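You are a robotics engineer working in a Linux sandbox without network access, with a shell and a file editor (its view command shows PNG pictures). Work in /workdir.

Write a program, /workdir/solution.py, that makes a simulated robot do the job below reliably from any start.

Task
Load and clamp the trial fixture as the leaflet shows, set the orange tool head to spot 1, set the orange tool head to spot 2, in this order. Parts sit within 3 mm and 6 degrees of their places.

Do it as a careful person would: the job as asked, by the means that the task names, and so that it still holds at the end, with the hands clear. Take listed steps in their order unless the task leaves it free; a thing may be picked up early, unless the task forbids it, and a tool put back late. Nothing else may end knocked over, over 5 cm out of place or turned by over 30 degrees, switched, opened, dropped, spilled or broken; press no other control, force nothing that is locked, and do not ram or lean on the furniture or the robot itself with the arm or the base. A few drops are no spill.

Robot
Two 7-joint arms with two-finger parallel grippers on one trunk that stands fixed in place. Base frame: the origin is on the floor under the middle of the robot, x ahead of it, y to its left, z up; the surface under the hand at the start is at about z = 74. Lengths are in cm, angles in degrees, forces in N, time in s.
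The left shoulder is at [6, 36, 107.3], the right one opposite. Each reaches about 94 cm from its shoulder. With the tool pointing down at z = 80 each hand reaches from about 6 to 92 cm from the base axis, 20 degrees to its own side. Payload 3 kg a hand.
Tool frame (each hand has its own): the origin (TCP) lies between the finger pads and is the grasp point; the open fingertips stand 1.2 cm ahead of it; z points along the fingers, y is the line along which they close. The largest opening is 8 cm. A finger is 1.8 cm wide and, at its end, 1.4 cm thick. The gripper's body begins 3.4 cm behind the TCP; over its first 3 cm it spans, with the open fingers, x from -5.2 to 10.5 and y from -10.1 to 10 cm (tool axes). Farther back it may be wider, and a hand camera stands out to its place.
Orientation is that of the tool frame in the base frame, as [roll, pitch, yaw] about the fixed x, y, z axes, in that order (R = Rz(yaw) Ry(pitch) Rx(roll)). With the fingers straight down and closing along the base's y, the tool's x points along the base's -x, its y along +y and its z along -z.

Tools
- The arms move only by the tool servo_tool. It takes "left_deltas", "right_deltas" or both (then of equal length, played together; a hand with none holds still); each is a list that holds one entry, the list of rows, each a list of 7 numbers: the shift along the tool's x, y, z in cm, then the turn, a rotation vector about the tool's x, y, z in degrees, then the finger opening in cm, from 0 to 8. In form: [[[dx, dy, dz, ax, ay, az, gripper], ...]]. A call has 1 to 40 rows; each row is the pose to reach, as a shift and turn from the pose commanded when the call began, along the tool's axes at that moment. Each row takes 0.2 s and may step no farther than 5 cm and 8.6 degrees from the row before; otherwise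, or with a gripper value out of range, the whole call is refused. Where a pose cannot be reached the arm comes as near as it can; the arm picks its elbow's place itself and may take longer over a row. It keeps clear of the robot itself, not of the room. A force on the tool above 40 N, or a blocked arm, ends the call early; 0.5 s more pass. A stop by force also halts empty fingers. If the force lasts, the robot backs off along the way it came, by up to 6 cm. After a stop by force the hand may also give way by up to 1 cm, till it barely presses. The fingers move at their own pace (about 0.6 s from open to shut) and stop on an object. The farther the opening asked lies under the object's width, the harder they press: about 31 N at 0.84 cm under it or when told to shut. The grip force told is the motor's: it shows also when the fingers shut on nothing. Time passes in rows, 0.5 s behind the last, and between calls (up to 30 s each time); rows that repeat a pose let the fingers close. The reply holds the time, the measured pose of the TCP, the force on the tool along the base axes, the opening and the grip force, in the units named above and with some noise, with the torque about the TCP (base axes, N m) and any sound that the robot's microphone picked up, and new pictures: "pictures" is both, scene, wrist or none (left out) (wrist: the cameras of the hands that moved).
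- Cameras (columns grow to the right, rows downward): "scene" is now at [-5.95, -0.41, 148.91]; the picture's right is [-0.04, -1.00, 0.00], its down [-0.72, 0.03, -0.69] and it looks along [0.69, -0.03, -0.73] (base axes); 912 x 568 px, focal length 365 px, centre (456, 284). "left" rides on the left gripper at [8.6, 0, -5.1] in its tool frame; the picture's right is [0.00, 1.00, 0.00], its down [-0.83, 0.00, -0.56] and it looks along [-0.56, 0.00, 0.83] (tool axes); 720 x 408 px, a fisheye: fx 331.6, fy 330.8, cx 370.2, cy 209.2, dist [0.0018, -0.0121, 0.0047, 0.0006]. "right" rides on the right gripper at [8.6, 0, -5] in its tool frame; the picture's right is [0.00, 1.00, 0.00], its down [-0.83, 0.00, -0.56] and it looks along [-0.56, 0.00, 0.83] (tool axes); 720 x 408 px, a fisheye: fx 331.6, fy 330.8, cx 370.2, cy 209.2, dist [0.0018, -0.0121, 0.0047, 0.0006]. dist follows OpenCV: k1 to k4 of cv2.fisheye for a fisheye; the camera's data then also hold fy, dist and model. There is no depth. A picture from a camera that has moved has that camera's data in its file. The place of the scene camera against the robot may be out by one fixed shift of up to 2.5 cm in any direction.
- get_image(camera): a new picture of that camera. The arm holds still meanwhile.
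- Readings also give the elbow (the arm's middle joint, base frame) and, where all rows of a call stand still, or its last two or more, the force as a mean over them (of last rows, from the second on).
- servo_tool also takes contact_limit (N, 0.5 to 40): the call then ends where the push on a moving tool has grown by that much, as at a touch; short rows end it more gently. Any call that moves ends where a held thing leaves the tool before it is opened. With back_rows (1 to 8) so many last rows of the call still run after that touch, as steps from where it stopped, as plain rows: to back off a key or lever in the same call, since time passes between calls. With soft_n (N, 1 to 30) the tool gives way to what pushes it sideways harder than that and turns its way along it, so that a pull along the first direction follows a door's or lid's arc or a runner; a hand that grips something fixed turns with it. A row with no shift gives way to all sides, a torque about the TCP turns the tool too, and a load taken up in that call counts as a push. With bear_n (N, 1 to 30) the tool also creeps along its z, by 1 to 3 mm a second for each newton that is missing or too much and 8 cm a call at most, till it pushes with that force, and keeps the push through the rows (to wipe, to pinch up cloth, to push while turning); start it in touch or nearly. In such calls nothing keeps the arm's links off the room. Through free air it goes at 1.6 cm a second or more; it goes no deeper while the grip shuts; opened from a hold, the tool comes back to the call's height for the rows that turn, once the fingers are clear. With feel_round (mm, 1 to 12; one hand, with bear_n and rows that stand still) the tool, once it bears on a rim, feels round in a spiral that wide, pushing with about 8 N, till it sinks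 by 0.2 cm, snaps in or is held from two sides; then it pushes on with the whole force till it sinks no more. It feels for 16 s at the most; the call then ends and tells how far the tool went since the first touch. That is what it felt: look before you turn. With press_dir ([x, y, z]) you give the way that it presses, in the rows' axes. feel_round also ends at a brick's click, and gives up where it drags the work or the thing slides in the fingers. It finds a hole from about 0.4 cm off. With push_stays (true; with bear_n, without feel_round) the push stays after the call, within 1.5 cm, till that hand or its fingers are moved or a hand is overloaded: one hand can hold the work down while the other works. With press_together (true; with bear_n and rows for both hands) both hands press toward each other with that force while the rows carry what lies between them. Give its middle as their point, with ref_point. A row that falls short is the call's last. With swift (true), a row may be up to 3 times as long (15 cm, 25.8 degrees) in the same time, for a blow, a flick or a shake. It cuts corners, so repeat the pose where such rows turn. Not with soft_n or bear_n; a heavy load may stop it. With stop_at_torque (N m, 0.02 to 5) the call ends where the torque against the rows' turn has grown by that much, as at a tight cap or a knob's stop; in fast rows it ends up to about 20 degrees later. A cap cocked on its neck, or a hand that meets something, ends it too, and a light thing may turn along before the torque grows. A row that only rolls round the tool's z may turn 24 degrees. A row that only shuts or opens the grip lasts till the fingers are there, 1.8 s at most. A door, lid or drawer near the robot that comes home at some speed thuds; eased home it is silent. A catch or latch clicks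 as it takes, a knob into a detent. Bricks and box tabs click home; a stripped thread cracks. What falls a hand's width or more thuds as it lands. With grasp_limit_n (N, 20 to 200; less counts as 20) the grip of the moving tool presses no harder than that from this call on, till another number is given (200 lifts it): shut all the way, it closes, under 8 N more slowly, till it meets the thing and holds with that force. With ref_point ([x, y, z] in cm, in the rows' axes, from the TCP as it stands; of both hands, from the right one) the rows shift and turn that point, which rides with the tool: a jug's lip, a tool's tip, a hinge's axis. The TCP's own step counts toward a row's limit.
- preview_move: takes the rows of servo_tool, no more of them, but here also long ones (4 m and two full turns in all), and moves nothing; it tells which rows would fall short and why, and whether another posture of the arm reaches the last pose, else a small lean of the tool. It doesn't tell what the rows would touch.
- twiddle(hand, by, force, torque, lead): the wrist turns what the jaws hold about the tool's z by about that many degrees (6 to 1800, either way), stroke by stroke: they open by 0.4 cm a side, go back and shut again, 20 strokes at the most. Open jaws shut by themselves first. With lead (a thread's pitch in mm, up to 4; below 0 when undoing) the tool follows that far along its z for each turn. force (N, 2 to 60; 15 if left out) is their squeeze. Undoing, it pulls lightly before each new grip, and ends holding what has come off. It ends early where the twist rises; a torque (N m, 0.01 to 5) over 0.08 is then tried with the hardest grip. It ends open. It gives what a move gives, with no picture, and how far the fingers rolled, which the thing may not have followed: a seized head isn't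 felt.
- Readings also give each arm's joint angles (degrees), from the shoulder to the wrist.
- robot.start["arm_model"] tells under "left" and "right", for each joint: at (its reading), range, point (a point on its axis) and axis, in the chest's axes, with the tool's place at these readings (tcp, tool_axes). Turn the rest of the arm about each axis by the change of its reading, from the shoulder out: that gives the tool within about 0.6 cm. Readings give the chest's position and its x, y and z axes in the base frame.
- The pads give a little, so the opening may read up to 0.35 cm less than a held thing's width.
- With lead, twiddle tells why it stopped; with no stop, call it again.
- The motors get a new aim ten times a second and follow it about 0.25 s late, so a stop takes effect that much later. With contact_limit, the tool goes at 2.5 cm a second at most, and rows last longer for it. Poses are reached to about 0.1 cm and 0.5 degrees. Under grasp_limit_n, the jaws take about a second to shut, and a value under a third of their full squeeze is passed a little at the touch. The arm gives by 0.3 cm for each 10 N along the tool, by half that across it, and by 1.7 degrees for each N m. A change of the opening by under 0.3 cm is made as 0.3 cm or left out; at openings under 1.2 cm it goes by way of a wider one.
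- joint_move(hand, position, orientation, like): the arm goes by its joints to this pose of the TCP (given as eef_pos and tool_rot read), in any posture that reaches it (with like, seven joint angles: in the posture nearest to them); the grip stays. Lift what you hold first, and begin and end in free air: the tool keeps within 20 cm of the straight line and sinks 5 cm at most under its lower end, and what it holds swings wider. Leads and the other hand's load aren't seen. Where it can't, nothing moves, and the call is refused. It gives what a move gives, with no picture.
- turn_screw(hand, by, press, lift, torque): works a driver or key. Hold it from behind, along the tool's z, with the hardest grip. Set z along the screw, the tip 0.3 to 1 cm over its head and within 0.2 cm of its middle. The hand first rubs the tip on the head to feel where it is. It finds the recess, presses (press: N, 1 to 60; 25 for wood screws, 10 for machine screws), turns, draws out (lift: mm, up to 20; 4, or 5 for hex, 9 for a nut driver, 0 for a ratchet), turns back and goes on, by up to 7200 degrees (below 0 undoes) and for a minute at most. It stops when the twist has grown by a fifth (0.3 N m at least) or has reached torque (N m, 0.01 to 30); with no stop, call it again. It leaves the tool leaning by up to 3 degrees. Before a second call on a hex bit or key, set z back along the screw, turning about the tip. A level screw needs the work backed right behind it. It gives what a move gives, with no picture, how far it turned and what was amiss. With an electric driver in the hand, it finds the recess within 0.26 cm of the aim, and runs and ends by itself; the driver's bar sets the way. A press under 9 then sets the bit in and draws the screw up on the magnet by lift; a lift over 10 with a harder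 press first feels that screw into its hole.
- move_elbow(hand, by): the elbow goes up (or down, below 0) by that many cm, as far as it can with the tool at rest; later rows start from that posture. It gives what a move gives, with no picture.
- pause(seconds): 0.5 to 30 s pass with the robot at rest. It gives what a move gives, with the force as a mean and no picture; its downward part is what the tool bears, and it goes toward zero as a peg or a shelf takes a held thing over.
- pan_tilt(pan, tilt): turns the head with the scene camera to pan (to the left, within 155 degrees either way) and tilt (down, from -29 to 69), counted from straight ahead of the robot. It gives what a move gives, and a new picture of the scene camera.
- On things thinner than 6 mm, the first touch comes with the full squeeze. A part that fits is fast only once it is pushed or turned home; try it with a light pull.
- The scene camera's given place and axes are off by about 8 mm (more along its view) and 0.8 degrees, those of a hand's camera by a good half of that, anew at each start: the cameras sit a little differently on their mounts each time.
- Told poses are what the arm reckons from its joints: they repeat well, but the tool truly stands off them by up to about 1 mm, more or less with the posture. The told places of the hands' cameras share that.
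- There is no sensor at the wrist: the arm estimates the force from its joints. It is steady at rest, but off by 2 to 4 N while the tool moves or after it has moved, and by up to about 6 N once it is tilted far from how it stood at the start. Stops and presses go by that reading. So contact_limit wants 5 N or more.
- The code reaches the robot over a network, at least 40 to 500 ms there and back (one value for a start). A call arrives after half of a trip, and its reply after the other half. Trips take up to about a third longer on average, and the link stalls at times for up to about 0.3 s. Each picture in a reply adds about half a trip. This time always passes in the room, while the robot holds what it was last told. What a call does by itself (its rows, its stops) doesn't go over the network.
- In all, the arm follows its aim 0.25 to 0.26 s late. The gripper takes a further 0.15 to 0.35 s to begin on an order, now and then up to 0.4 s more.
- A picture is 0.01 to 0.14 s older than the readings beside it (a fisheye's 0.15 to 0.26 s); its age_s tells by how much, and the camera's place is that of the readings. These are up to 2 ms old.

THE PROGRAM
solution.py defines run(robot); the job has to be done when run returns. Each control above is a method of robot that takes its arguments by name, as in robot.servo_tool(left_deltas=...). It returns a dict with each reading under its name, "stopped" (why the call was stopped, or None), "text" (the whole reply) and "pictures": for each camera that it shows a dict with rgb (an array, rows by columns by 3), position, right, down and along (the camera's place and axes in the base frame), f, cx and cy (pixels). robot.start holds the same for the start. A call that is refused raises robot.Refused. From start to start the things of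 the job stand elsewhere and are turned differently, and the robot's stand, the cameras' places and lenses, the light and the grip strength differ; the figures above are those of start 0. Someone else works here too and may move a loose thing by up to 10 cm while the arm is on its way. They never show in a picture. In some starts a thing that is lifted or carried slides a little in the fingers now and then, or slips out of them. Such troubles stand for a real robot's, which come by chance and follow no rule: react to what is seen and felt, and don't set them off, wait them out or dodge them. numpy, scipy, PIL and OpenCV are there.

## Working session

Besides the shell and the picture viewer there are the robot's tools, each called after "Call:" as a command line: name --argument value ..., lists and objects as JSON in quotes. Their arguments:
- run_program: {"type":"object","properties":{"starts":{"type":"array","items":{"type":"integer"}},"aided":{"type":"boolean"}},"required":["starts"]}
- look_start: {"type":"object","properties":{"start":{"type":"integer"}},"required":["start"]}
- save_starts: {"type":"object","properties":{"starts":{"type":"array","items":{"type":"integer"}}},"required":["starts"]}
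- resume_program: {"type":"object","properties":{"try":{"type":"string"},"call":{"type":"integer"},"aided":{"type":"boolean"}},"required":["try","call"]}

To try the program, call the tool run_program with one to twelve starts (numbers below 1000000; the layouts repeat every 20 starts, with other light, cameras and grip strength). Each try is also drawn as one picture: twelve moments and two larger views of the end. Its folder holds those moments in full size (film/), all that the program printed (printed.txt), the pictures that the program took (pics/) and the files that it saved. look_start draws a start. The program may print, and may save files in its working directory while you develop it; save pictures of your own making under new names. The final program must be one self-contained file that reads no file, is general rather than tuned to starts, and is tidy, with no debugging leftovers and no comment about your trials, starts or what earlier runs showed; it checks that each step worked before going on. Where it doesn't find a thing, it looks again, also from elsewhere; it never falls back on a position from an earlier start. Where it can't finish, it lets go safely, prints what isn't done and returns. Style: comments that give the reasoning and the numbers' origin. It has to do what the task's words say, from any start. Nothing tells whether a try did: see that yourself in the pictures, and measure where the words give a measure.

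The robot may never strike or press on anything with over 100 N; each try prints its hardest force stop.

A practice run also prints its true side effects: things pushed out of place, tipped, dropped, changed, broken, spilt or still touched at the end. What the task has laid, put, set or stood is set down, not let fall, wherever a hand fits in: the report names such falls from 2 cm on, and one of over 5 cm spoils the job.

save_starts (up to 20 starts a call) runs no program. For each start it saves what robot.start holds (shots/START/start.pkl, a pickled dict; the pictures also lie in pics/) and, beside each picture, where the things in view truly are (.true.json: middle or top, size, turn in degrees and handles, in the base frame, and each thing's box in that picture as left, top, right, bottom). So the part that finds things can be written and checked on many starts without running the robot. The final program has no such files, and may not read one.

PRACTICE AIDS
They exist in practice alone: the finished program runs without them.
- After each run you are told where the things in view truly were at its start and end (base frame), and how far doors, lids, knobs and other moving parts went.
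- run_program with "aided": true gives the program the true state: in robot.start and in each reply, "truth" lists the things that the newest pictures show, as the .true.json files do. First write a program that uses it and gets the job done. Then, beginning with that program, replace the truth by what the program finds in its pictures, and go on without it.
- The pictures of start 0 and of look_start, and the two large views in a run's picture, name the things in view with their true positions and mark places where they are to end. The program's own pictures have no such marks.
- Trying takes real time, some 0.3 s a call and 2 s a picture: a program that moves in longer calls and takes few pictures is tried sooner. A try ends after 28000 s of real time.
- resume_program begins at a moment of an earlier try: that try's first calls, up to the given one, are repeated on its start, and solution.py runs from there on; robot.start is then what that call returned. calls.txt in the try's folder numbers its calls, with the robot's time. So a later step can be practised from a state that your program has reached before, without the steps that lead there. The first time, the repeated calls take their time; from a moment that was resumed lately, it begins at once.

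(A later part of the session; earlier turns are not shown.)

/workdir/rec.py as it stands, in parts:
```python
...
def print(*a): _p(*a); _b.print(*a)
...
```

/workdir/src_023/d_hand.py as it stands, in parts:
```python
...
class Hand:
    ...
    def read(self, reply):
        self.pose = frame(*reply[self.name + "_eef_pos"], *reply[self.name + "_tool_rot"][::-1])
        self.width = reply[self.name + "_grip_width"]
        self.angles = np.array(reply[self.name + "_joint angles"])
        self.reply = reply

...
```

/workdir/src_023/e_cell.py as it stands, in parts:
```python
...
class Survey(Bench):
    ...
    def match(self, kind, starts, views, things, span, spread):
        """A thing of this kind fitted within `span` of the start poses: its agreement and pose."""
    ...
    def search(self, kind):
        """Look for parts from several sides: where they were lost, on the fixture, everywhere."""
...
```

```bash
cd /workdir && cat src/e_cell.py
```

```text
# --------------------------------------------------------------------------- getting about

UP = np.array([0.0, 0.0, 1.0])

# A hand round a part, and the direction from which it comes and in which it leaves.
Stance = collections.namedtuple("Stance", "cost pose opening way", defaults=[UP])


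def backed(pose, way, distance):
    """A pose on the way out of a stance: lifted just clear, and then this far along `way`."""
    return frame(*way * distance) @ raised(pose, 1.1)


def elbow_room(pose, opening, things, way=UP):
    """The room, up to 1.6, round a hand on the last 8 cm of its way to a pose.

    The fingers are known better than the palm. They are checked from a little higher up, as
    their tips are meant to come close to what the part rests on.
    """
    path = [backed(pose, way, distance) for distance in (0, 3.5, 7, 1.7)]
    return min(clearance(PALM_SKIN, [pose, *path[:3]], things, 1.6).min(),
               clearance(finger_points(opening), [raised(pose, 0.7), *path], things, 1.2).min()
               + 0.4)


def closes_freely(pose, width, opening, things):
    """Whether the pads catch none of the things as they close from `opening` to `width`."""
    stroke = np.arange(width / 2, opening / 2, 0.2)  # finer than the thinnest wall
    points = box((-0.9, 0, 0.9), np.r_[stroke, -stroke], (1.0, 0.3, -0.4))
    return clearance(points, [raised(pose, 0.2)], things, 0.5)[0] > 0


def straddle(part, pose, width, things):
    """The stance, at most 0.8 above a pose, in which the fingers go deepest round a part."""
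    poses = [raised(pose, height) for height in np.arange(0, 0.81, 0.05)]
    if clearance(PALM_SKIN, poses[::16], things, 0.6).max() < 0.5:
        return None
    for opening in np.minimum(8, width + np.arange(0.6, 4, 0.3)):
        tips = finger_points(opening)
        play = clearance(tips, [raised(pose, height) for height in (0.4, 1.2, 3)], [part], floor=0)
        if play.min() > (0.18 if opening == 8 else 0.27):
            break
    else:
        return None
    free = clearance(tips, poses, things, 0.2) > 0.07
    pose = poses[free.argmax()]
    if not free.any() or not closes_freely(pose, width, opening, things):
        return None
    for way in (UP, -pose[:3, 2]):  # the second reaches under an overhang
        room = elbow_room(pose, opening, [part, *things], way)
        drawn = [backed(part.pose, way, distance) for distance in (0, 2, 4, 7)]
        if room > 0.5 and (way is UP or clearance(part.kind.skin, drawn, things).min() > 0):
            cost = 3 * (1.6 - room) ** 2 + free.argmax() / 10 + (way is not UP)
            return Stance(cost, pose, opening, way)
    return None


def footing(kind, hold):
    """The tool pose, over a place on the bench, that stands a held part up there, or None."""
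    points = np.vstack([apply(hold, kind.shape.corners), finger_points(0)])
    poses = [resting(tool(0, 0, 0, 0, tilt), points) for tilt in range(-40, 71)]
    best = min((pose for pose in poses if apply(pose, PALM.corners)[:, 2].min() > 0.35),
               key=lambda pose: lean_of(pose @ hold))
    return best if lean_of(best @ hold) < kind.steady else None


class Bench:
    """What is known of the things on the bench, and how the hands get about among them."""

    def __init__(self, robot):
        self.robot = robot
        self.hands = [Hand(robot, "left"), Hand(robot, "right")]
        self.origin = None                              # the fixture's pose
        self.clamps = dict.fromkeys(SPOTS, CLAMP_OPEN)  # each lever's angle
        self.head = PARK                                # y of the tool head
        self.loose, self.loaded = [], []                # things on the bench and in the fixture

    def lever(self, y, angle):
        return self.origin @ frame(CLAMP_PIVOT[0], y, CLAMP_PIVOT[1], pitch=-angle)

    def things(self, *but):
        """All known things, but for the given things and shapes."""
        things = self.loose + self.loaded
        if self.origin is not None:
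            things += [Thing(FIXTURE, self.origin),
                       Thing(TOOL_HEAD, self.origin @ frame(y=self.head)),
                       *(Thing(LEVER, self.lever(*clamp)) for clamp in self.clamps.items())]
        return [thing for thing in things if thing not in but and thing.shape not in but]

    def on_fixture(self, pose):
        point = apply(inv(self.origin), [pose[:3, 3]])
        return point[0, 2] > 1 and FIXTURE.distance(point)[0] < 1.5

    def gets_to(self, hand, pose):
        """Whether an arm reaches a pose and can rise from it, with its forearm clear of things."""
        if not hand.reaches(pose, raised(pose, 10)):
            return False
        # The forearm ends in a drum of 5 cm radius that stands out 8 cm inwards along joint 6.
        pivots, axes, _ = hand.links(hand.posture(pose))
        drum = pivots[5] - hand.side * np.outer((0, 4, 8), axes[5])
        return clearance(drum, [np.eye(4)], self.things(), 7)[0] > 6.2

    def way_up(self, hand, pose):
        """The pose at or beside this one from which the hand and its load can rise straight up."""
        points, things = hand.points(), self.things()
        best, least = pose, np.inf
        for aside in (0, 1, 2.5, 4, 6):
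            for bearing in range(0, 360, 45) if aside else [0]:
                if least > 0.15 * aside:
                    foot = frame(*apply(frame(yaw=bearing), [aside, 0, 0])) @ pose
                    across = np.linspace(pose, foot, int(2 * aside) + 1)
                    room = clearance(points, [raised(foot, height) for height in
                                              np.arange(1, 12, 1.3)], things, 1.3)
                    cost = 0.15 * aside + ((1.3 - room) ** 2).sum() + 10 * (room < 0.3).sum()
                    if cost < least and (not aside
                                         or clearance(points, across, things).min() > 0.2):
                        best, least = foot, cost
        return best

    def travel(self, hand, goal, detour=()):
        """Go up, across and down, no higher than need be: a part that slips then falls least.

        `detour` holds further corners of the way across, each as a shift from its end.
        """
        if goal is not hand.home:
            self.park(*(other for other in self.hands if other is not hand))
        points, things = hand.points(), self.things()
        start, end = self.way_up(hand, hand.pose), self.way_up(hand, goal)
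        for height in np.arange(TABLE_Z, 125, 1.5):
            a, b = (raised(pose, max(0, height - pose[2, 3])) for pose in (start, end))
            # Loose parts, at most 4.3 high, may have been moved to anywhere on the way.
            if min(apply(pose, points)[:, 2].min() for pose in (a, b)) > TABLE_Z + 5.5:
                stops = [a, *(shift @ b for shift in detour), b]
                corners, path = (sum(legs, []) for legs in zip(*map(hand.bend, stops, stops[1:])))
                if clearance(points, path, things).min() > 1.8:
                    break
        hand.move(start, *corners, end, goal, step=3.5 if hand.part else 4.5)

    def park(self, *hands):
        for hand in hands:
            if gap(hand.pose, hand.home)[0] > 2:
                self.travel(hand, hand.home)
            if abs(hand.angles[2]) > 10:  # the elbow drifts outwards and never comes back by itself
                hand.read(self.robot.joint_move(
                    hand=hand.name, position=hand.reply[hand.name + "_eef_pos"],
                    orientation=hand.reply[hand.name + "_tool_rot"],
                    like=hand.posture(hand.home).tolist()))

    def approach(self, hand, goal, opening):
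        """Travel with the empty hand, by way of its home if the elbow has to be set right."""
        if abs(hand.angles[2]) > 28:
            self.park(hand)
        if opening > hand.opening + 0.5 and clearance(
                finger_points(opening), [hand.pose], self.things())[0] < 2:
            hand.move(raised(hand.pose, 6))
        hand.opening = opening
        self.travel(hand, goal)

    def stances(self, part, pose, grasps, skews=(0,)):
        """The hands' best ways to hold a part that is at a pose: {(hand, grasp): stance}.

        Fingers that close askew turn the part square to them, which needs room for the part.
        """
        things, result = self.things(part), {}
        for grasp in grasps:
            options = []
            for turn, skew in itertools.product(part.kind.turns, skews):
                stance = pose @ turn @ grasp.pose
                stance[:3, :3] = (frame(yaw=skew) @ stance)[:3, :3]
                if stance[2, 2] > -0.4:
                    continue
                opening = grasp.opening(skew)
                room = elbow_room(stance, opening, things)
                squared = raised(stance @ inv(grasp.pose), 0.7)
                if (room > 0.6 and closes_freely(stance, grasp.width, opening, things)
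                        and (not skew or clearance(part.kind.skin, [squared], things)[0] > 0.4)):
                    cost = 3 * (1.6 - room) ** 2 + abs(skew) / 15 + grasp.cost
                    options.append(Stance(cost, stance, opening))
            for hand in self.hands:
                ranked = [o._replace(cost=o.cost + hand.strain(o.pose)) for o in options]
                for option in sorted(ranked, key=lambda option: option.cost):
                    if self.gets_to(hand, option.pose):
                        result[hand, grasp] = option
                        break
        return result

    def pinches(self, part, turns):
        """The same for a part that has fallen, with grasps made up for the way it lies.

        The hand may be turned off a waist's line by `turns`, and rolled otherwise than that line:
        the closing fingers bring the part round.
        """
        things, result = self.things(part), {}
        shifts = (0, -0.6, 0.6) if part.kind is NUTS else (0,)  # its flats are narrower than a pad
        for waist in part.kind.waists:
            lines = np.array([part.pose @ turn @ waist.pose @ frame(yaw=half)
                              for turn in part.kind.turns for half in (0, 180)])
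            lines = lines[norm((lines - lines[0])[:, :3, 3], axis=1) < 0.01]
            slopes = abs(lines[:, 2, 1])
            level = lines[slopes < min(0.75, slopes.min() + (0.001 if part.kind.round else 0.4))]
            yaws = {round(yaw_of(line) + turn) % 360 for line in level for turn in turns}
            for yaw, roll in itertools.product(sorted(yaws), range(-30, 31, 10)):
                axes = frame(*lines[0, :3, 3], yaw, 0, roll)
                line = lines[(lines[:, :3, 1] @ axes[:3, 1]).argmax()]
                swing = np.cross(axes[:3, :3].T @ line[:3, 1], [0, 1, 0])
                skew = np.degrees(np.arcsin(min(1, norm(swing))))
                if skew > min(50, 90 / waist.width, 200 / max(part.kind.size) + abs(roll) + 10):
                    continue
                squared = (axes @ twist([0, 0, 0, *swing * skew / (norm(swing) + 1e-9)])
                           @ inv(axes) @ part.pose)
                for tilt, shift in itertools.product((-30, -15, 0, 20, 40, 60), shifts):
                    pose = axes @ tool(shift, 0, 0.3, 0, tilt)
                    stance = straddle(part, pose, waist.width, things)
                    if stance is None:
                        continue
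                    grasp = Grasp(inv(squared) @ stance.pose, waist.width)
                    cost = (stance.cost + waist.cost + abs(shift) + skew / 10
                            + (abs(tilt) + abs(roll)) / 40)
                    for hand in self.hands:
                        if self.gets_to(hand, stance.pose):
                            strain = hand.strain(stance.pose)
                            result[hand, grasp] = stance._replace(cost=cost + strain)
        return result

    def drags(self, part):
        """For each direction, the longest way to draw a small part along under the fingertips.

        Each is given as the hand, its pose on the part, and the shift.
        """
        things, tips = self.things(part), finger_points(0)
        points = np.vstack([PALM_SKIN, tips])
        top = frame(*part.middle[:2], apply(part.pose, part.shape.corners)[:, 2].max())
        stances = []
        for roll, tilt, yaw in itertools.product((0, -20, 20), (0, -20, 20, 40), range(0, 360, 30)):
            pose = frame(yaw=yaw, roll=roll) @ tool(0, 0, 0, 0, tilt)
            heights = apply(pose, tips)[:, 2]
            pose = top @ resting(pose, tips[heights < heights.min() + 0.2])
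            if elbow_room(pose, 0, things) > 0.5:
                stances += [(hand, pose) for hand in self.hands if self.gets_to(hand, pose)][:1]
        for bearing in range(0, 360, 30) if stances else ():
            shifts = [frame(*apply(frame(yaw=bearing), [d, 0, 0])) for d in np.arange(0.7, 9, 0.7)]

            def steps(points, pose, margin, shifts=shifts):
                path = [shift @ raised(pose, 0.2) for shift in shifts]
                return np.argmin([*(clearance(points, path, things, 0.6) > margin), False])

            free = steps(part.kind.skin, part.pose, -0.05)
            if free > 2:
                lengths = [min(free, steps(points, pose, 0.4)) for _, pose in stances]
                if max(lengths) > 2:
                    yield *stances[np.argmax(lengths)], shifts[max(lengths) - 1]


# ---------------------------------------------------------------------------------- looking

LEVEL = [1, 1, 0.02, 0.01, 0.01, 10]     # the freedom of a thing that stands on a known surface
FALLEN = [1, 1, 0.5, 10, 10, 10]         # of one that lies anyhow
SEATED = [0.03, 0.03, 0.1, 0.3, 0.3, 5]  # and of one in its seat

BENCH_MIDDLE = (0, -12, 0)  # in the fixture's frame; the search reaches 72 cm to all sides

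# Each hand's pictures of the fixture and of its half of the bench (mirrored for the right hand):
# x and y of the point looked at, the camera's distance, and the tool's yaw and tilt.
SURVEY = [(0, 4, 40, 0, 5), (2, 0, 24, 30, 10), (0, 0, 24, -50, 28), (0, 4, 24, -90, 0),
          (-12, 12, 31, -40, 30), (8, 38, 31, -50, 25), (-7, 40, 31, 0, 15)]


class Survey(Bench):
    """Finds the things on the bench."""

    def __init__(self, robot):
        super().__init__(robot)
        self.overview = []                         # pictures of the whole bench as it was at first
        self.at_first = []                         # the things that those pictures showed
        self.turn = -25                            # how the last search's views were turned
        self.lost = collections.defaultdict(list)  # for each kind, the poses where one went missing

    def look(self, hand, target, distance, yaw, tilt):
        """A picture of a point, from as near to the given view as the hand can safely get."""
        pose = tool(*target, yaw, tilt) @ frame(*-apply(hand.eye, [0, 0, distance]))
        points = np.vstack([PALM_SKIN, finger_points(8)])
        for _ in range(40):
< truncated lines 285-298 >
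...)):
            yield self.look(hand, target, distance, bearing + (yaw + turn) * hand.side, tilt)

    def spot_fixture(self):
        """Place the fixture to a few cm by its maroon plate in the scene camera."""
        picture = self.robot.start["pictures"]["scene"]
        for pan in (None, 0, 35, -35):
            if pan is not None:
                self.park(*self.hands)
                picture = self.robot.pan_tilt(pan=pan, tilt=48)["pictures"]["scene"]
            views = [View(picture, camera_pose(picture))]
            centre = np.array([60, 0, TABLE_Z + PLATE_TOP])
            for plate in patches(views, [], MAROON, FIXTURE.high - FIXTURE.low, centre, 60, 1):
                yaw = (yaw_of(plate) + 90) % 180 - 90  # its clamps face the robot
                starts = [frame(*plate[:2, 3], TABLE_Z, yaw + turn) @ frame(*-FIXTURE.middle[:2])
                          for turn in range(-9, 10, 3)]
                pose = refine(FIXTURE, scan(FIXTURE, starts, views, [], 7, 0.7), views, LEVEL)
                if agreement(FIXTURE, pose, views) > 0.25:
                    self.origin = pose
                    return
        raise Failed("the fixture is not to be seen")

    def calibrate(self, hand, views):
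        """Find the fixture's pose and how the camera really sits on the hand."""
        things = self.things(FIXTURE)
        tools = [view.pose @ inv(hand.eye) for view in views]

        def model(x):
            return (self.origin @ twist([*x[:3], 0, 0, x[3]]),
                    [pose @ twist(x[4:]) @ hand.eye for pose in tools])

        def adjust(spread, reaches):
            x = fit(FIXTURE, views, model, spread, things, reaches)
            self.origin, hand.eye = model(x)[0], twist(x[4:]) @ hand.eye

        # The fixture tells how the camera is turned. Where it sits is told better by the hand's
        # own pads, since that is free of the millimetre by which the arm misjudges its pose.
        adjust([1, 1, 0.05, 1] + [0.6] * 6, (8, 8, 5, 3, 2, 1.2))
        shift = fit(PADS, views, lambda x: (np.eye(4), [frame(*x) @ hand.eye] * len(views)),
                    [0.2] * 3, reaches=(5, 3, 2, 1.2, 1))
        hand.eye = frame(*shift) @ hand.eye
        adjust([0.2] * 4 + [0.001] * 3 + [0.05] * 3, (3, 2, 1.2))
        for view, pose in zip(views, tools):
            view.pose = pose @ hand.eye
        dbg('calib', hand.name, untwist(self.origin), untwist(hand.eye), shift, agreement(FIXTURE, self.origin, views, things))
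        if agreement(FIXTURE, self.origin, views, things) < 0.45:
            raise Failed(f"the {hand.name} camera does not make out the fixture")

    def levels(self, point):
        """The heights of the surfaces within 3 cm of a point that a part could lie on."""
        heights = [TABLE_Z]
        for thing in self.things():
            local = apply(inv(thing.pose), point)
            for corners in thing.shape.solids:
                low, high = corners.min(0), corners.max(0)
                top = apply(thing.pose, corners)[:, 2].max()
                if ((local > low - 3)[:2].all() and (local < high + 3)[:2].all()
                        and (high - low)[:2].prod() > 8 and top < TABLE_Z + 5
                        and all(abs(top - height) > 0.35 for height in heights)):
                    heights.append(top)
        return heights

    def tiles(self, views, centre, radius):
        """Places 6 cm apart, on each surface that is there. A wide search keeps to the wood."""
        wood, grid = plan_view(views, self.things(), WOOD, np.r_[centre[:2], TABLE_Z], radius, 6)
        wanted = (cv2.dilate(wood, np.ones((3, 3), np.uint8)) > -0.5) | (radius < 20)
        return [frame(*point[:2], height) for point in grid[wanted]
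                if 20 < min(hand.polar(frame(*point))[0] for hand in self.hands) < 90
                for height in self.levels(point)]

    def leads(self, kind, views, centre, radius):
        """Batches of leads to upright things, the likeliest first. A lead is a list of poses."""
        if kind is LEAFLETS:  # it matters only where it stands close behind the fixture
            yield [[self.origin @ frame(x, y, 0, yaw) for x in (22, 28, 34)
                    for yaw in range(-20, 21, 4)] for y in range(-18, 13, 6)]
            return
        if kind is NUTS:
            yield [[board.pose @ frame(x, y, RIB_TOP, yaw) for yaw in range(0, 60, 12)]
                   for board in self.loose if board.kind is BOARDS
                   for x in (-6, 0) for y in (-3, 3)]
        if not kind.small:  # it shows as a grey patch
            height = TABLE_Z + kind.shape.solids[0][:, 2].max()
            leads = [[frame(*patch[:2, 3], TABLE_Z, yaw_of(patch) + half + k * kind.yaw_step)
                      for half in range(0, 360 // len(kind.turns), 180) for k in range(-3, 4)]
                     for patch in patches(views, self.things(), GREY, kind.size,
                                          np.r_[centre[:2], height], radius + max(kind.size), 48)]
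            for first in range(0, len(leads), 8):  # the floor beside the bench is grey too
                yield leads[first:first + 8]
        if kind.small or (kind is BRACKETS and radius < 20):  # else it takes too long
            yaws = [0] if kind.round else np.arange(0, 360 / len(kind.turns), kind.yaw_step)
            yield [[tile @ frame(yaw=yaw) for yaw in yaws]
                   for tile in self.tiles(views, centre, radius)]

    def fallen_leads(self, kind, views, lost, radius):
        """The same for a part that may have tumbled from the pose where it was lost."""
        spin = 40 if kind is MEMBERS else 180  # the long cross member hardly turns as it falls
        yaws = yaw_of(lost) + np.arange(-spin, spin, kind.yaw_step)
        tiles = self.tiles(views, lost[:3, 3], radius)
        for pitch, roll in kind.falls if radius < 20 else kind.falls[:1]:
            rests = [resting(frame(0, 0, 0, yaw, pitch, roll), kind.shape.corners) for yaw in yaws]
            yield [[tile @ rest for rest in rests] for tile in tiles]

    def missing(self, kind):
        return max(1, len(kind.seats)) - sum(t.kind is kind for t in self.loose + self.loaded)

    def forget(self, part):
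        self.loose = [other for other in self.loose if other is not part]
        self.lost[part.kind].insert(0, part.pose)

    def match(self, kind, starts, views, things, span, spread):
        """A thing of this kind fitted within `span` of the start poses: its agreement and pose."""
        shape, fallen, spread = kind.shape, spread is FALLEN, np.array(spread, float)
        start = scan(shape, starts, views, things, span, span / 12)
        if kind.round:
            spread[5] = 0.001
        if fallen:
            if kind.small:  # its height is better known from what it rests on than it is seen
                spread[2] = 0.005
            place, cameras = start @ inv(resting(start, shape.corners)), [v.pose for v in views]

            def model(x):
                turned = resting(start @ twist([0, 0, 0, *x[3:]]), shape.corners)
                return frame(*x[:3]) @ place @ turned, cameras

            pose = model(fit(shape, views, model, spread, things, (4, 3, 3, 2, 2, 1.2, 1)))[0]
        else:
            pose = refine(shape, start, views, spread, things)
        dbg('match', kind.name, untwist(pose), agreement(shape, pose, views, things, kind is MEMBERS), len(views), span)
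        # The cross member's long edges fit as well on any rail, or when it is shifted lengthwise.
        return agreement(shape, pose, views, things, crosswise=kind is MEMBERS), pose

    def confirm(self, part, views, span):
        """Measure a part anew, or forget it if it is gone. Returns whether it is still there."""
        spread = LEVEL if lean_of(part.pose) < 0.5 else FALLEN
        score, pose = self.match(part.kind, [part.pose], views, self.things(part), span, spread)
        if score > part.kind.proof:
            part.pose = pose
        else:
            self.forget(part)
        return score > part.kind.proof

    def is_new(self, kind, pose):
        """Whether the first pictures showed all parts of this kind, and all of them elsewhere."""
        apart = [norm((part.pose - pose)[:3, 3]) > max(kind.size) / 2
                 for part in self.at_first if part.kind is kind]
        return sum(apart) == len(kind.seats) > 0

    def follow(self, kind, starts, views, spread):
        """Follow up a lead. Returns the agreement and the pose, if there is anything to it."""
        shape, things, close_up = kind.shape, self.things(), len(views) <= 3
        shown = views if close_up else best_views(views, shape, starts[len(starts) // 2], things, 3)
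        pose = scan(shape, starts, shown, things, 3.3, 0.275)
        if agreement(shape, pose, shown, things) < 0.1:
            return None
        shown = best_views(views, shape, pose, things, 4)
        if len(shown) < (2 if kind.small else 1):  # in one picture any screw looks like a pin
            return None
        score, pose = self.match(kind, [pose], shown, things, 1, spread)
        # Where a part has newly come to lie, the edges that were there at first are not its own.
        if (spread is FALLEN or (kind.small and self.on_fixture(pose))
                or (close_up and self.is_new(kind, pose))):
            before = best_views(self.overview or views, shape, pose, things, 3)
            score -= max(0, agreement(shape, pose, before, things, kind is MEMBERS) - 0.05)
        # A real part rests on something and reaches into nothing.
        rests = not kind.seats or abs(clearance(kind.skin, [pose], things)[0]) < 0.3
        return (score, pose) if rests and score > 0.6 * kind.proof else None

    def candidates(self, kind, batches, views, spread):
        """New parts that the leads seem to show, with their agreement, while any is missing."""
        seen = []
        for leads in batches if self.missing(kind) else ():
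            found = filter(None, [self.follow(kind, starts, views, spread) for starts in leads])
            for score, pose in sorted(found, key=lambda find: -find[0]):
                part = Part(kind, pose)
                others = self.loose + self.loaded + [other for best, other in seen if best > score]
                if all(norm(part.middle - other.middle) > min(kind.size[:2]) * 0.9
                       for other in others if other.kind is kind):
                    seen.append((score, part))
                    dbg('found', kind.name, part.middle, yaw_of(pose), lean_of(pose), score)
                    yield score, part
                    if not self.missing(kind):
                        return

    def collect(self, kind, batches, views, spread):
        for score, part in self.candidates(kind, batches, views, spread):
            if score > kind.proof:
                self.loose.append(part)

    def take_stock(self, views, centre, radius):
        """Forget what the pictures show to be gone, and search them for all that is missing."""
        for part in list(self.loose):
            shown = best_views(views, part.shape, part.pose, self.things(part), 3)
            if shown and part.kind is not LEAFLETS and norm(part.middle - centre) < radius + 10:
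                self.confirm(part, shown, 0.6)
        for kind in (LEAFLETS, BOARDS, MEMBERS, BRACKETS, NUTS, PINS):  # large things hide small
            self.collect(kind, self.leads(kind, views, centre, radius), views, LEVEL)

    def survey(self, turn=0):
        """Look over the whole bench with both hands; `turn` gives other points of view."""
        overview = []
        for hand in self.hands:
            views = []
            for x, y, distance, yaw, tilt in SURVEY:
                views.append(self.look(hand, apply(self.origin, [x, y * hand.side, 0]), distance,
                                       (yaw + turn) * hand.side, tilt))
                if len(views) == 1 and not self.overview:
                    # The scene camera's error is undone before the hand goes down.
                    starts = [self.origin @ frame(yaw=yaw) for yaw in (-3, -1.5, 0, 1.5, 3)]
                    self.origin = refine(FIXTURE, scan(FIXTURE, starts, views, [], 7, 0.4), views,
                                         LEVEL, reaches=(8, 5, 3, 2))
            if not self.overview:
                self.calibrate(hand, views)
            overview += views
        self.take_stock(overview, apply(self.origin, BENCH_MIDDLE), 72)
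        return overview

    def examine(self, kind, candidates):
        """Look closely at the likeliest candidates, and try each way that a part can lie there."""
        ranked = []
        for score, part in candidates:
            ranked.append((score, frame(*part.middle, yaw_of(part.pose))))
            if score > kind.proof + 0.05:
                break
        for _, place in sorted(ranked, key=lambda find: -find[0])[:3]:
            if not self.missing(kind):
                break
            views = list(self.look_around(place[:3, 3], 15 + max(kind.size) / 3, self.turn))
            upright = self.candidates(kind, self.leads(kind, views, place[:3, 3], 0), views, LEVEL)
            falls = sum(self.fallen_leads(kind, views, place, 0), [])
            stands, lies = (next(finds, (0, None))
                            for finds in (upright, self.candidates(kind, [falls], views, FALLEN)))
            score, part = lies if lies[0] > stands[0] + 0.05 else stands  # freedom gains a bit
            if score > kind.proof:
                self.loose.append(part)

    def search(self, kind):
        """Look for parts from several sides: where they were lost, on the fixture, everywhere."""
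        self.turn = {0: 50, 50: -25, -25: 0}[self.turn]  # so that no search repeats the last one
        places = []
        for pose in self.lost[kind][:4] + [self.origin] if self.lost[kind] else ():
            if all(norm((pose - place)[:2, 3]) > 7 for place in places):
                places.append(pose)
        for lost in places:
            centre, views = np.r_[lost[:2, 3], TABLE_Z + 1], []
            for view in self.look_around(centre, 27, self.turn):
                views.append(view)
                if len(views) > 1:
                    self.take_stock(views, centre, 12)
                if len(views) > 2:
                    leads = self.fallen_leads(kind, views, lost, 6 if kind is MEMBERS else 12)
                    self.examine(kind, self.candidates(kind, leads, views, FALLEN))
                if not self.missing(kind):
                    return
        views, middle = self.survey(self.turn - 35), self.origin @ frame(*BENCH_MIDDLE)
        leads = self.leads(kind, views, middle[:3, 3], 72)
        self.examine(kind, self.candidates(kind, leads, views, LEVEL))
        if kind is PINS:  # only they roll far and then lie otherwise than upright
            leads = self.fallen_leads(kind, views, middle, 72)
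            self.examine(kind, self.candidates(kind, leads, views, FALLEN))
```

View /workdir/pics/a.png

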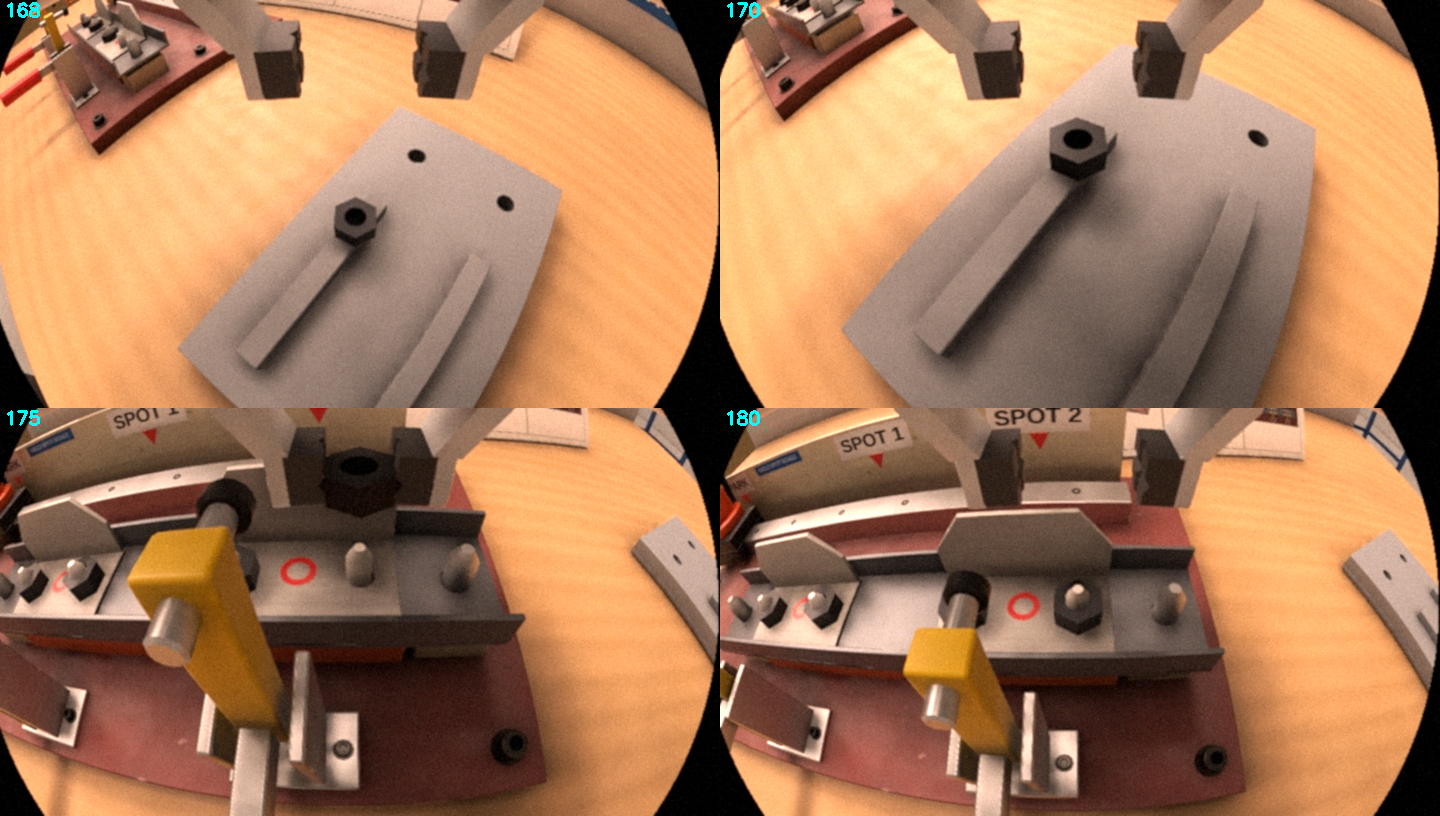

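```bash
cd /workdir && cat src/b_models.py
```

```text
# ----------------------------------------------------------------------------------- models
# Sizes are measured from calibrated pictures. The fixture's frame lies on the bench under the
# middle of the copper bar: x towards the rail, y to the left along the bar.

BORES = (12.8, -12.8)            # y of the pins' bores
SPOTS = (6.5, -6.5)              # y of spots 1 and 2, and of the brackets and clamps
STUDS = (8.9, 4.1, -4.1, -8.9)   # y of the studs
PARK = 25.5                      # y of the parked tool head
LANE = (5.8, -19.0)              # x of the open lane between bar and rail, and y of its mouth
PLATE_TOP, BLOCK_TOP, BAR_TOP, STUD_TOP = 1.6, 3.6, 3.9, 6.1
CLAMP_PIVOT = (-5.9, 6.6)        # x and z
CLAMP_OPEN = 85.0                # the lever's angle from upright when open

FIXTURE = Shape(
    [box((-8.0, 15.0), (-16.4, 29.4), (0, PLATE_TOP)),
     box((-2.15, 2.15), (-10.65, 10.65), (PLATE_TOP, BAR_TOP)),
     box((8.85, 11.15), (-12.45, 28.5), (PLATE_TOP, 3.5)),                        # rail
     box((14.0, 14.3), (-12.45, 28.5), (PLATE_TOP, 8.65))]                        # spot scale
    + [box((-2, 2), (y - 1.6, y + 1.6), (PLATE_TOP, BLOCK_TOP)) for y in BORES]
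    + [lathe(0, y, [(BAR_TOP, 0.46), (5.5, 0.46), (STUD_TOP, 0.2)], 12) for y in STUDS]
    + [box((-7.4, -4.4), (y - 2.4, y + 2.4), (PLATE_TOP, 1.9)) for y in SPOTS]    # clamp feet
    + [box((-7.1, -4.7), (y + side * 0.75, y + side * 1.05), (1.9, 7.3))          # clamp cheeks
       for y in SPOTS for side in (-1, 1)]
    + [lathe(-5.9, y + side * 1.7, [(1.9, 0.33), (2.2, 0.33)], 12)                # clamp bolts
       for y in SPOTS for side in (-1, 1)]
    + [lathe(x, y, [(PLATE_TOP, 0.53), (2.4, 0.53)], 12)                          # screw heads
       for x in (-6.4, 5.4) for y in (-14.8, 27.8)],
    [circle(0, y, BLOCK_TOP, 0.515) for y in BORES]
    + [np.array([[14, y + 0.65, 5.85], [14, y, 4.5], [14, y - 0.65, 5.85]]) for y in SPOTS],
    spacing=0.4)

# A shut clamp's lever about its pivot: arm, spindle, rubber foot, handle bar and red grip.
LEVER = Shape([box((-0.5, 4.9), (-0.6, 0.6), (-0.45, 0.45)),
               lathe(4.4, 0, [(-1.5, 0.25), (1.1, 0.25)], 12),
               lathe(4.4, 0, [(-2.0, 0.5), (-1.5, 0.5)], 12),
               box((-0.5, 0.5), (-0.4, 0.4), (0.45, 3.1)),
               lathe(0, 0, [(3.1, 0.8), (7.9, 0.8)], 16)], spacing=0.4)

# The tool head, with y = 0 at its middle: carriage, column, elbow, arm, head, tip and knob.
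KNOB = (0.3, 17.4)  # x of the black knob, and the height at which it is held
TOOL_HEAD = Shape([box((7.6, 12.4), (-2.6, 2.6), (2.0, 5.0)),
                   lathe(10, 0, [(5.0, 2.1), (13.0, 2.1)], 16),
                   apply(frame(10, 0, 13.6, roll=90), lathe(0, 0, [(-2.2, 2.2), (2.2, 2.2)], 16)),
                   apply(frame(0, 0, 13.5, pitch=90), lathe(0, 0, [(1.8, 1.2), (8.5, 1.5)], 16)),
                   lathe(KNOB[0], 0, [(11.0, 1.8), (14.9, 1.8)], 16),
                   lathe(KNOB[0], 0, [(6.7, 0.3), (7.2, 0.6), (11.0, 0.6)], 12),
                   lathe(KNOB[0], 0, [(14.9, 1.1), (18.9, 1.1)], 16)], spacing=0.5)

# The loose parts, each with its origin under its middle as it stands in the fixture.
PIN = Shape([lathe(0, 0, [(0, 0.48), (1.8, 0.48)]),
             lathe(0, 0, [(1.8, 0.88), (2.2, 0.88)]),
             lathe(0, 0, [(2.2, 0.59), (3.68, 0.59), (4.3, 0.25)])], spacing=0.2)

CROSS_MEMBER = Shape([box((-2.65, 2.65), (-14.5, 14.5), (0, 0.2)),
                      box((-2.8, -2.56), (-14.5, 14.5), (0, 1.63)),
                      box((2.56, 2.8), (-14.5, 14.5), (0, 1.63))],
                     [circle(0, y, 0.2, 0.65) for y in BORES + STUDS], spacing=0.5)

BRACKET = Shape([box((-2.1, 2.0), (-3.8, 3.8), (0, 0.25)),
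                 np.vstack([box((1.97, 2.2), (-3.8, 3.8), (0, 2.4)),
                            box((1.97, 2.2), (-2.4, 2.4), (4.03,))])],
                [circle(0, y, 0.25, 0.53) for y in (-2.4, 2.4)]
                + [circle(0.3, 0, 0.25, radius) for radius in (0.445, 0.72)])

NUT_HEIGHT = 0.95
NUT = Shape([lathe(0, 0, [(0, 1.097), (NUT_HEIGHT, 1.097)], 6)],  # 1.9 across the flats, along y
            [circle(0, 0, NUT_HEIGHT, 0.5, 16)], spacing=0.2)

BOARD_TOP, RIB_TOP = 1.7, 2.6
BOARD = Shape([box((-10, 10), (-6.2, 6.2), (0, BOARD_TOP))]
              + [box((-8, 2), (y - 0.55, y + 0.55), (BOARD_TOP, RIB_TOP)) for y in (-3, 3)],
              [circle(6.5, y, BOARD_TOP, 0.53) for y in (-3, 3)], spacing=0.5)

# The leaflet's stand: a card that leans back by 30 degrees.
LEAFLET = Shape([apply(frame(pitch=30), box((0, 0.2), (-21, 21), (0, 30.6)))], spacing=1.0)

# One finger, from its pad outwards along y (tip, then the flared root), in the tool's axes.
FINGER = Shape([box((-0.92, 0.92), (0, 1.4), (-0.55, 1.2)),
                np.vstack([box((-0.92, 0.92), (0.8, 1.6), (-0.45,)),
                           box((-1.1, 1.1), (1.2, 2.7), (-1.8, -3.6))])])

# The black pads of the wide open fingers as the hand's camera sees them.
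PADS = Shape([box((-0.955, 0.955), (4.17 * side, 4.895 * side), (-0.47, 0.94))
              for side in (-1, 1)], spacing=0.15)

# The gripper's housing, the box on its back, the camera with its stalk, and the wrist.
PALM = Shape([np.vstack([box((-1.8, 1.8), (-9.3, 9.3), (-3.4,)),
                         box((-2.0, 2.0), (-10.1, 10.1), (-4.5,)),
                         box((-3.1, 3.1), (-10.1, 10.1), (-10.5,))]),
              box((-5.2, -2.7), (-1.7, 1.7), (-8.5, -4.4)),
              apply(frame(9.0, 0, -6.3, pitch=-34), box((-1.3, 1.3), (-1.3, 1.3), (-1.6, 1.3))),
              apply(frame(5.3, 0, -8.0, pitch=-22), box((-2.8, 2.8), (-0.6, 0.6), (-0.6, 0.6))),
              lathe(0, 0, [(-10.5, 5.0), (-28, 6.0)], 12)])

PALM_SKIN, FINGER_SKIN = PALM.skin(1.1), FINGER.skin(0.6)


def fingers(pose, width):
    return [Thing(FINGER, pose @ frame(yaw=yaw) @ frame(y=width / 2)) for yaw in (0, 180)]


def finger_points(width):
    return np.vstack([apply(finger.pose, FINGER_SKIN) for finger in fingers(np.eye(4), width)])


def tool(x, y, z, yaw=0.0, tilt=0.0):
    """A tool pose. At yaw 0 the fingers close along y and the camera is on the robot's side.

    Tilt raises the camera, which looks straight down at 34 degrees.
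    """
    return frame(x, y, z, yaw, tilt) @ np.diag([-1.0, 1.0, -1.0, 1.0])


class Grasp:
    """A way to hold a part: the tool's pose in the part's frame, and the part's width there."""

    def __init__(self, pose, width, cost=0.0):
        self.pose, self.width, self.cost = pose, width, cost

    def opening(self, skew=0):
        """The opening to take it or let go of it. A tilted finger spans 2.8 cm of a skew wall."""
        return min(8.0, self.width + 1.4 + 2.8 * np.tan(np.radians(abs(skew))))


def pinch(x, y, tips, yaw, tilt, width, cost=0.0):
    """The grasp whose fingertips come down to the height `tips`. Upright ones are preferred."""
    lean = np.radians(abs(tilt))
    return Grasp(tool(x, y, tips + 1.2 * np.cos(lean) + 0.9 * np.sin(lean), yaw, tilt), width,
                 cost + lean * (1 if tilt > 0 else 3))


class Kind:
    """A kind of thing that lies loose on the bench.

    symmetry: how many turns about the vertical are alike (24 stands for round)
    proof: the agreement from which a match counts, midway between real ones and look-alikes
    seats: where such parts belong, in the fixture's frame
    grasps: the ways to hold one that stands upright
    falls: the pitch and roll in which one may come to lie after a slip, the likeliest first
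    waists: where a fallen one can be pinched, closing along the y axis of each
    steady: the lean from which one safely drops back onto its foot
    """

    def __init__(self, name, shape, symmetry, proof, seats=(), grasps=(), falls=(), waists=(),
                 steady=25):
        self.name, self.shape, self.proof = name, shape, proof
        self.turns = [frame(yaw=360 * k / symmetry) for k in range(symmetry)]
        self.round = symmetry == 24
        self.seats, self.grasps = seats, grasps
        self.falls, self.waists, self.steady = falls, waists, steady
        self.size = shape.high - shape.low
        self.small = max(self.size) < 5
        self.yaw_step = min(12, 70 / max(self.size))  # a turn that shifts its ends by 6 mm
        self.skin = shape.skin(0.6) if seats else None


class Part(Thing):
    def __init__(self, kind, pose):
        super().__init__(kind.shape, pose)
        self.kind = kind


# A pin is held just above its collar, the cross member across its middle (or, where there is no
# room for that, by one wall), a bracket by its upright and a nut by two flats. Tilted and
# off-centre grasps keep the wide palm off the clamps.
# A fallen pin lies on its collar and its tip, and one that leans by 12 degrees topples.
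PINS = Kind(
    "locating pin", PIN, 24, 0.3, seats=[frame(0, y, BLOCK_TOP - 1.8) for y in BORES],
    grasps=[pinch(x, 0, 2.4, 0, tilt, 1.15) for x, tilt in ((0, 0), (0, 15), (0.3, 20), (0.3, 35))],
    falls=[(pitch, 0) for pitch in (101, 75, 126, 48, 22)],
    waists=[Grasp(frame(z=3.75), 1.15), Grasp(frame(z=2.0), 1.76), Grasp(frame(z=0.5), 0.96),
            Grasp(frame(z=2.15, roll=90), 4.3, 2)], steady=7)
MEMBERS = Kind(
    "cross member", CROSS_MEMBER, 2, 0.45, seats=[frame(z=4.0)],
    grasps=[pinch(0, y, 0.25, 90, tilt, 5.6, abs(y) / 2)
            for y in (-3, -1.5, 0, 1.5, 3) for tilt in (-15, 0, 18)]
    + [pinch(x, 0, 0.35, 90, 0, 0.24, 1.5) for x in (-2.68, 2.68)],
    falls=[(0, 0), (0, 5), (0, -5), (24, 0), (-24, 0), (0, 10), (0, -10), (10, 0), (-10, 0),
           (180, 0), (160, 0), (-160, 0)],
    waists=[Grasp(frame(x, y, 1.1, 90), width) for y in (-2, 0, 2)
            for x, width in ((0, 5.6), (-2.68, 0.24), (2.68, 0.24))])
BRACKETS = Kind(
    "seat bracket", BRACKET, 1, 0.48, seats=[frame(0, y, 4.2) for y in SPOTS],
    grasps=[pinch(2.08, y, tips, yaw, tilt, 0.23, abs(y) / 8 + tips - 2.1)
            for y in (-2, -1, 0, 1, 2) for tips in (2.1, 2.7) for yaw in (-90, 90)
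            for tilt in (-18, 0, 18, 35, 50)],
    falls=[(24, 0), (-24, 0), (0, 18), (0, -18), (90, 0), (55, 0), (-140, 0), (0, 40), (0, -40)],
    waists=[Grasp(frame(2.08, y, 3.0, 90), 0.23) for y in (-2, 0, 2)]
    + [Grasp(frame(-1.2, 0, 0.12, roll=90), 0.25), Grasp(frame(1.5, 0, 0.6), 7.6)], steady=50)
NUTS = Kind(
    "weld nut", NUT, 6, 0.45, seats=[frame(0, y, 4.45) for y in STUDS],
    grasps=[pinch(0, 0, 0.15, 0, 0, 1.9)],
    falls=[(0, 30), (30, 0), (0, 90), (0, 60), (60, 0)],
    waists=[Grasp(frame(z=0.5), 1.9), Grasp(frame(z=0.5, yaw=30), 2.1),
            Grasp(frame(z=0.5, roll=90), NUT_HEIGHT)], steady=40)
BOARDS = Kind("parts board", BOARD, 1, 0.42)
LEAFLETS = Kind("leaflet", LEAFLET, 1, 0.3)
```

```bash
cd /workdir && cat > t47.py <<'EOF'
import glob,re,numpy as np
rows=[]
for f in sorted(glob.glob('runs/0[12]*_start*/log.txt')):
    L=open(f).read().split('\n'); board=None
    for i,l in enumerate(L):
        if 'found parts board' in l:
            m=re.search(r'\[(.*?)\] (\S+)',l); board=[float(x) for x in m.group(1).split()]+[float(m.group(2))]
        if 'choose weld nut' in l and board:
            m=re.findall(r'\[(.*?)\]',l); z=float(m[1].split()[2]); yaw=float(re.search(r'yaw (\S+)',l).group(1))
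            if not 77.6<z<78.2: continue
            for l2 in L[i+1:i+25]:
                mm=re.match(r'\s+# (\d+) \S+ \w \[(.*?)\] \[.*?\] w (\S+)',l2)
                if mm and 1.7<float(mm.group(3))<2.0:
                    rows.append((f.split('/')[1],board[2],z,float(mm.group(2).split(',')[2]),(yaw-board[3]+90)%180-90)); break
A=np.array([r[1:] for r in rows]); print(len(A))
for k,n in enumerate(['board z','plan z','got z','skew']):
    v=abs(A[:,k]) if k==3 else A[:,k]; print(n,np.percentile(v,[0,5,25,50,75,95,100]).round(2))
for r in sorted(rows,key=lambda r:r[3])[:25]: print(r[0],r[1],r[2],r[3],round(r[4]))
EOF
python t47.py
```

```text
141
board z [75.25 75.25 75.27 75.29 75.3  75.34 75.34]
plan z [77.81 77.84 77.88 77.9  77.93 77.97 77.99]
got z [77.77 77.81 77.86 77.9  77.93 77.97 78.02]
skew [1.000e-02 2.100e-01 7.310e+00 1.680e+01 4.680e+01 8.578e+01 8.822e+01]
029_start263 75.25 77.84 77.77 36
015_start81 75.29 77.81 77.79 -9
016_start122 75.3 77.85 77.79 0
029_start263 75.25 77.84 77.79 0
016_start127 75.28 77.89 77.8 0
029_start246 75.26 77.87 77.8 -1
021_start162 75.26 77.87 77.81 -85
023_start170 75.28 77.88 77.81 34
029_start246 75.26 77.88 77.81 18
029_start263 75.25 77.85 77.81 -10
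029_start263 75.25 77.84 77.82 18
016_start138 75.26 77.84 77.83 0
021_start162 75.26 77.86 77.83 78
029_start179 75.31 77.86 77.83 -1
029_start233 75.29 77.88 77.83 -9
015_start81 75.29 77.85 77.84 -86
015_start81 75.29 77.84 77.84 77
020_start147 75.27 77.89 77.84 15
022_start160 75.28 77.88 77.84 19
029_start207 75.27 77.9 77.84 -7
014_start85 75.29 77.92 77.85 -8
016_start122 75.3 77.83 77.85 76
016_start128 75.29 77.91 77.85 -1
016_start128 75.29 77.91 77.85 17
016_start81 75.29 77.89 77.85 -9
```

```bash
cd /workdir && cat src/a_geom.py | head -60 && grep -n "^def \|^class " src/a_geom.py src/c_vision.py && sed -n '/^def fit/,/^def agreement/p' src/c_vision.py
```

```text
"""Load and clamp the trial fixture, then set its tool head to spot 1 and to spot 2.

The leaflet's order: two locating pins (cone up) into the end blocks, the cross member (open
side up) over the pins, two seat brackets (upright at the back) over the studs, four weld nuts
over the studs, both toggle clamps shut.

Every thing is modelled as a few convex solids. The same models serve to find a thing (their
edges are fitted to the pictures) and to keep the hands clear of it. The fits leave about half a
millimetre of play, far less than the cameras' mounting errors, so the hand cameras are first
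calibrated on the fixture, and each part is aimed from one picture that shows both the held part
and its place. Lengths are in cm, angles in degrees, forces in N; poses are 4 x 4 matrices.
"""
import collections
import functools
import itertools

import cv2
import numpy as np
from scipy.spatial import ConvexHull
from scipy.spatial.transform import Rotation

TABLE_Z = 74.0  # the bench top, as the task gives it


class Failed(Exception):
    """A step did not work; the message says which."""


# --------------------------------------------------------------------------------- geometry

def frame(x=0.0, y=0.0, z=0.0, yaw=0.0, pitch=0.0, roll=0.0):
    pose = np.eye(4)
    pose[:3, :3] = Rotation.from_euler("xyz", [roll, pitch, yaw], degrees=True).as_matrix()
    pose[:3, 3] = x, y, z
    return pose


def twist(delta):
    """The pose given by a shift and a rotation vector."""
    pose = np.eye(4)
    pose[:3, :3] = cv2.Rodrigues(np.radians(np.asarray(delta[3:6], float)))[0]
    pose[:3, 3] = delta[:3]
    return pose


def untwist(pose):
    return np.r_[pose[:3, 3], Rotation.from_matrix(pose[:3, :3]).as_rotvec(degrees=True)]


inv = np.linalg.inv
norm = np.linalg.norm


def apply(pose, points):
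    return np.asarray(points, float) @ pose[:3, :3].T + pose[:3, 3]


def raised(pose, height):
    return frame(z=height) @ pose

src/a_geom.py:25:class Failed(Exception):
src/a_geom.py:31:def frame(x=0.0, y=0.0, z=0.0, yaw=0.0, pitch=0.0, roll=0.0):
src/a_geom.py:38:def twist(delta):
src/a_geom.py:46:def untwist(pose):
src/a_geom.py:54:def apply(pose, points):
src/a_geom.py:58:def raised(pose, height):
src/a_geom.py:62:def resting(pose, points):
src/a_geom.py:68:def yaw_of(pose):
src/a_geom.py:73:def lean_of(pose):
src/a_geom.py:78:def gap(a, b):
src/a_geom.py:84:def near(a, b, distance, angle):
src/a_geom.py:88:def box(xs, ys, zs):
src/a_geom.py:92:def circle(x, y, z, radius, sides=24, phase=0.0):
src/a_geom.py:97:def lathe(x, y, profile, sides=24, phase=0.0):
src/a_geom.py:102:class Shape:
src/a_geom.py:175:class Thing:
src/a_geom.py:184:def clearance(points, poses, things, enough=3.0, floor=TABLE_Z):
src/c_vision.py:12:def sample(image, pixels):
src/c_vision.py:18:def camera_pose(picture):
src/c_vision.py:25:class View:
src/c_vision.py:149:def agreement(shape, pose, views, things=(), crosswise=False):
src/c_vision.py:166:def best_views(views, shape, pose, things, count):
src/c_vision.py:176:def scan(shape, poses, views, things, span, step, axes=np.eye(3)[:2]):
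src/c_vision.py:200:def fit(shape, views, model, spread, things=(), reaches=(3, 2, 1.2, 1)):
src/c_vision.py:247:def refine(shape, pose, views, spread, things=(), about=None, reaches=(3, 2, 1.2, 1)):
src/c_vision.py:258:def plan_view(views, things, colour, centre, half, step):
src/c_vision.py:271:def patches(views, things, colour, size, centre, half, count):
def fit(shape, views, model, spread, things=(), reaches=(3, 2, 1.2, 1)):
    """Fit parameters so that a shape's edges fall on the pictures' edges.

    model(x) gives the shape's pose and each view's camera pose; `spread` is how far each
    parameter is expected to lie from zero, which holds those that the pictures leave open.
    """
    spread = np.asarray(spread, float)
    x = np.zeros(len(spread))
    stored = [view.pose for view in views]
    outlines = None
    for reach in reaches:
        pose, cameras = model(x)
        for view, camera in zip(views, cameras):
            view.pose = camera
        if outlines is None or reach >= 2:
            outlines = [view.outline(shape, pose, things) for view in views]
        matches = []
        for k, (view, edges) in enumerate(zip(views, outlines)):
            if len(edges):
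                pixels, normals, weights = view.trace(edges, pose)
                found, clear = view.nearest_edges(pixels, normals, reach)
                # Errors along an edge go together: a picture counts as 60 points good to 0.5 px.
                weights = weights * clear * 4 * min(1, 60 / weights.sum())
                matches.append((k, edges[:, :3], found, normals, weights))
        if not matches:
            break

        def misses(values):
            pose, cameras = model(values)
            return np.concatenate([
                ((views[k].project(apply(pose, points), cameras[k]) - found) * normals).sum(1)
                for k, points, found, normals, _ in matches])

        miss = misses(x)
        slopes = np.array([misses(x + 0.01 * unit) - miss for unit in np.eye(len(x))]).T / 0.01
        weights = np.concatenate([match[4] for match in matches])
        change = np.zeros(len(x))
        for scale in (1.5, 1, 0.7, 0.5, 0.5):  # outliers count less and less
            robust = weights / (1 + ((miss + slopes @ change) / (scale * reach)) ** 2)
            change = -np.linalg.solve(slopes.T * robust @ slopes + np.diag(spread ** -2),
                                      slopes.T @ (robust * miss) + x / spread ** 2)
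        x = x + change
    for view, camera in zip(views, stored):
        view.pose = camera
    return x


def refine(shape, pose, views, spread, things=(), about=None, reaches=(3, 2, 1.2, 1)):
    """Fit a shape's pose. `spread` holds shifts and turns in the frame `about`."""
    about = frame(*apply(pose, shape.middle)) if about is None else about
    local, cameras = inv(about) @ pose, [view.pose for view in views]

    def model(x):
        return about @ twist(x) @ local, cameras

    return model(fit(shape, views, model, spread, things, reaches))[0]


def plan_view(views, things, colour, centre, half, step):
    """A map from above of where a level plane shows a colour (1), others (-1) or nothing (0)."""
    line = np.arange(-half, half + step / 2, step)
    grid = np.stack(np.meshgrid(line, line, [0], indexing="ij"), -1)[:, :, 0] + centre
    total, count = np.zeros(grid.shape[:2]), 1e-9
    for view in views:
        pixels = view.project(grid)
        seen = sample(view.uncovered(things), pixels) / norm(grid - view.pose[:3, 3], axis=2) ** 3
        total += seen * (2 * sample(view.likeness(colour), pixels) - 1)
        count += seen
    return total / count, grid


def patches(views, things, colour, size, centre, half, count):
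    """Poses of the best rectangles of a colour and size that have another colour round them."""
    size = size[:2]
    step = np.clip(min(size) / 8, 0.2, 1.0)
    image, grid = plan_view(views, things, colour, centre, half, step)
    rim = max(0.8, 2 * step)
    reach = int((norm(size) / 2 + rim) / step) + 1
    x, y = np.mgrid[-reach:reach + 1, -reach:reach + 1] * step
    yaws = np.arange(0, 180, np.clip(120 / max(size), 3, 20))
    scores = []
    for yaw in np.radians(yaws):
        beyond = np.maximum(abs(x * np.cos(yaw) + y * np.sin(yaw)) - size[0] / 2,
                            abs(y * np.cos(yaw) - x * np.sin(yaw)) - size[1] / 2)
        inside, around = beyond <= 0, (beyond > 0.2) & (beyond <= rim + 0.2)
        scores.append(cv2.filter2D(image, -1, inside / inside.sum() - 0.7 * around / around.sum()))
    best, turn = np.max(scores, 0), np.argmax(scores, 0)
    found = []
    while len(found) < count and best.max() > 0:  # bare bench scores -0.3, a perfect patch 1.7
        at = np.unravel_index(best.argmax(), best.shape)
        found.append(frame(*grid[at], yaw=yaws[turn[at]]))
        best[norm(grid - grid[at], axis=2) < max(1.8, min(size) / 2)] = 0
    return found
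```

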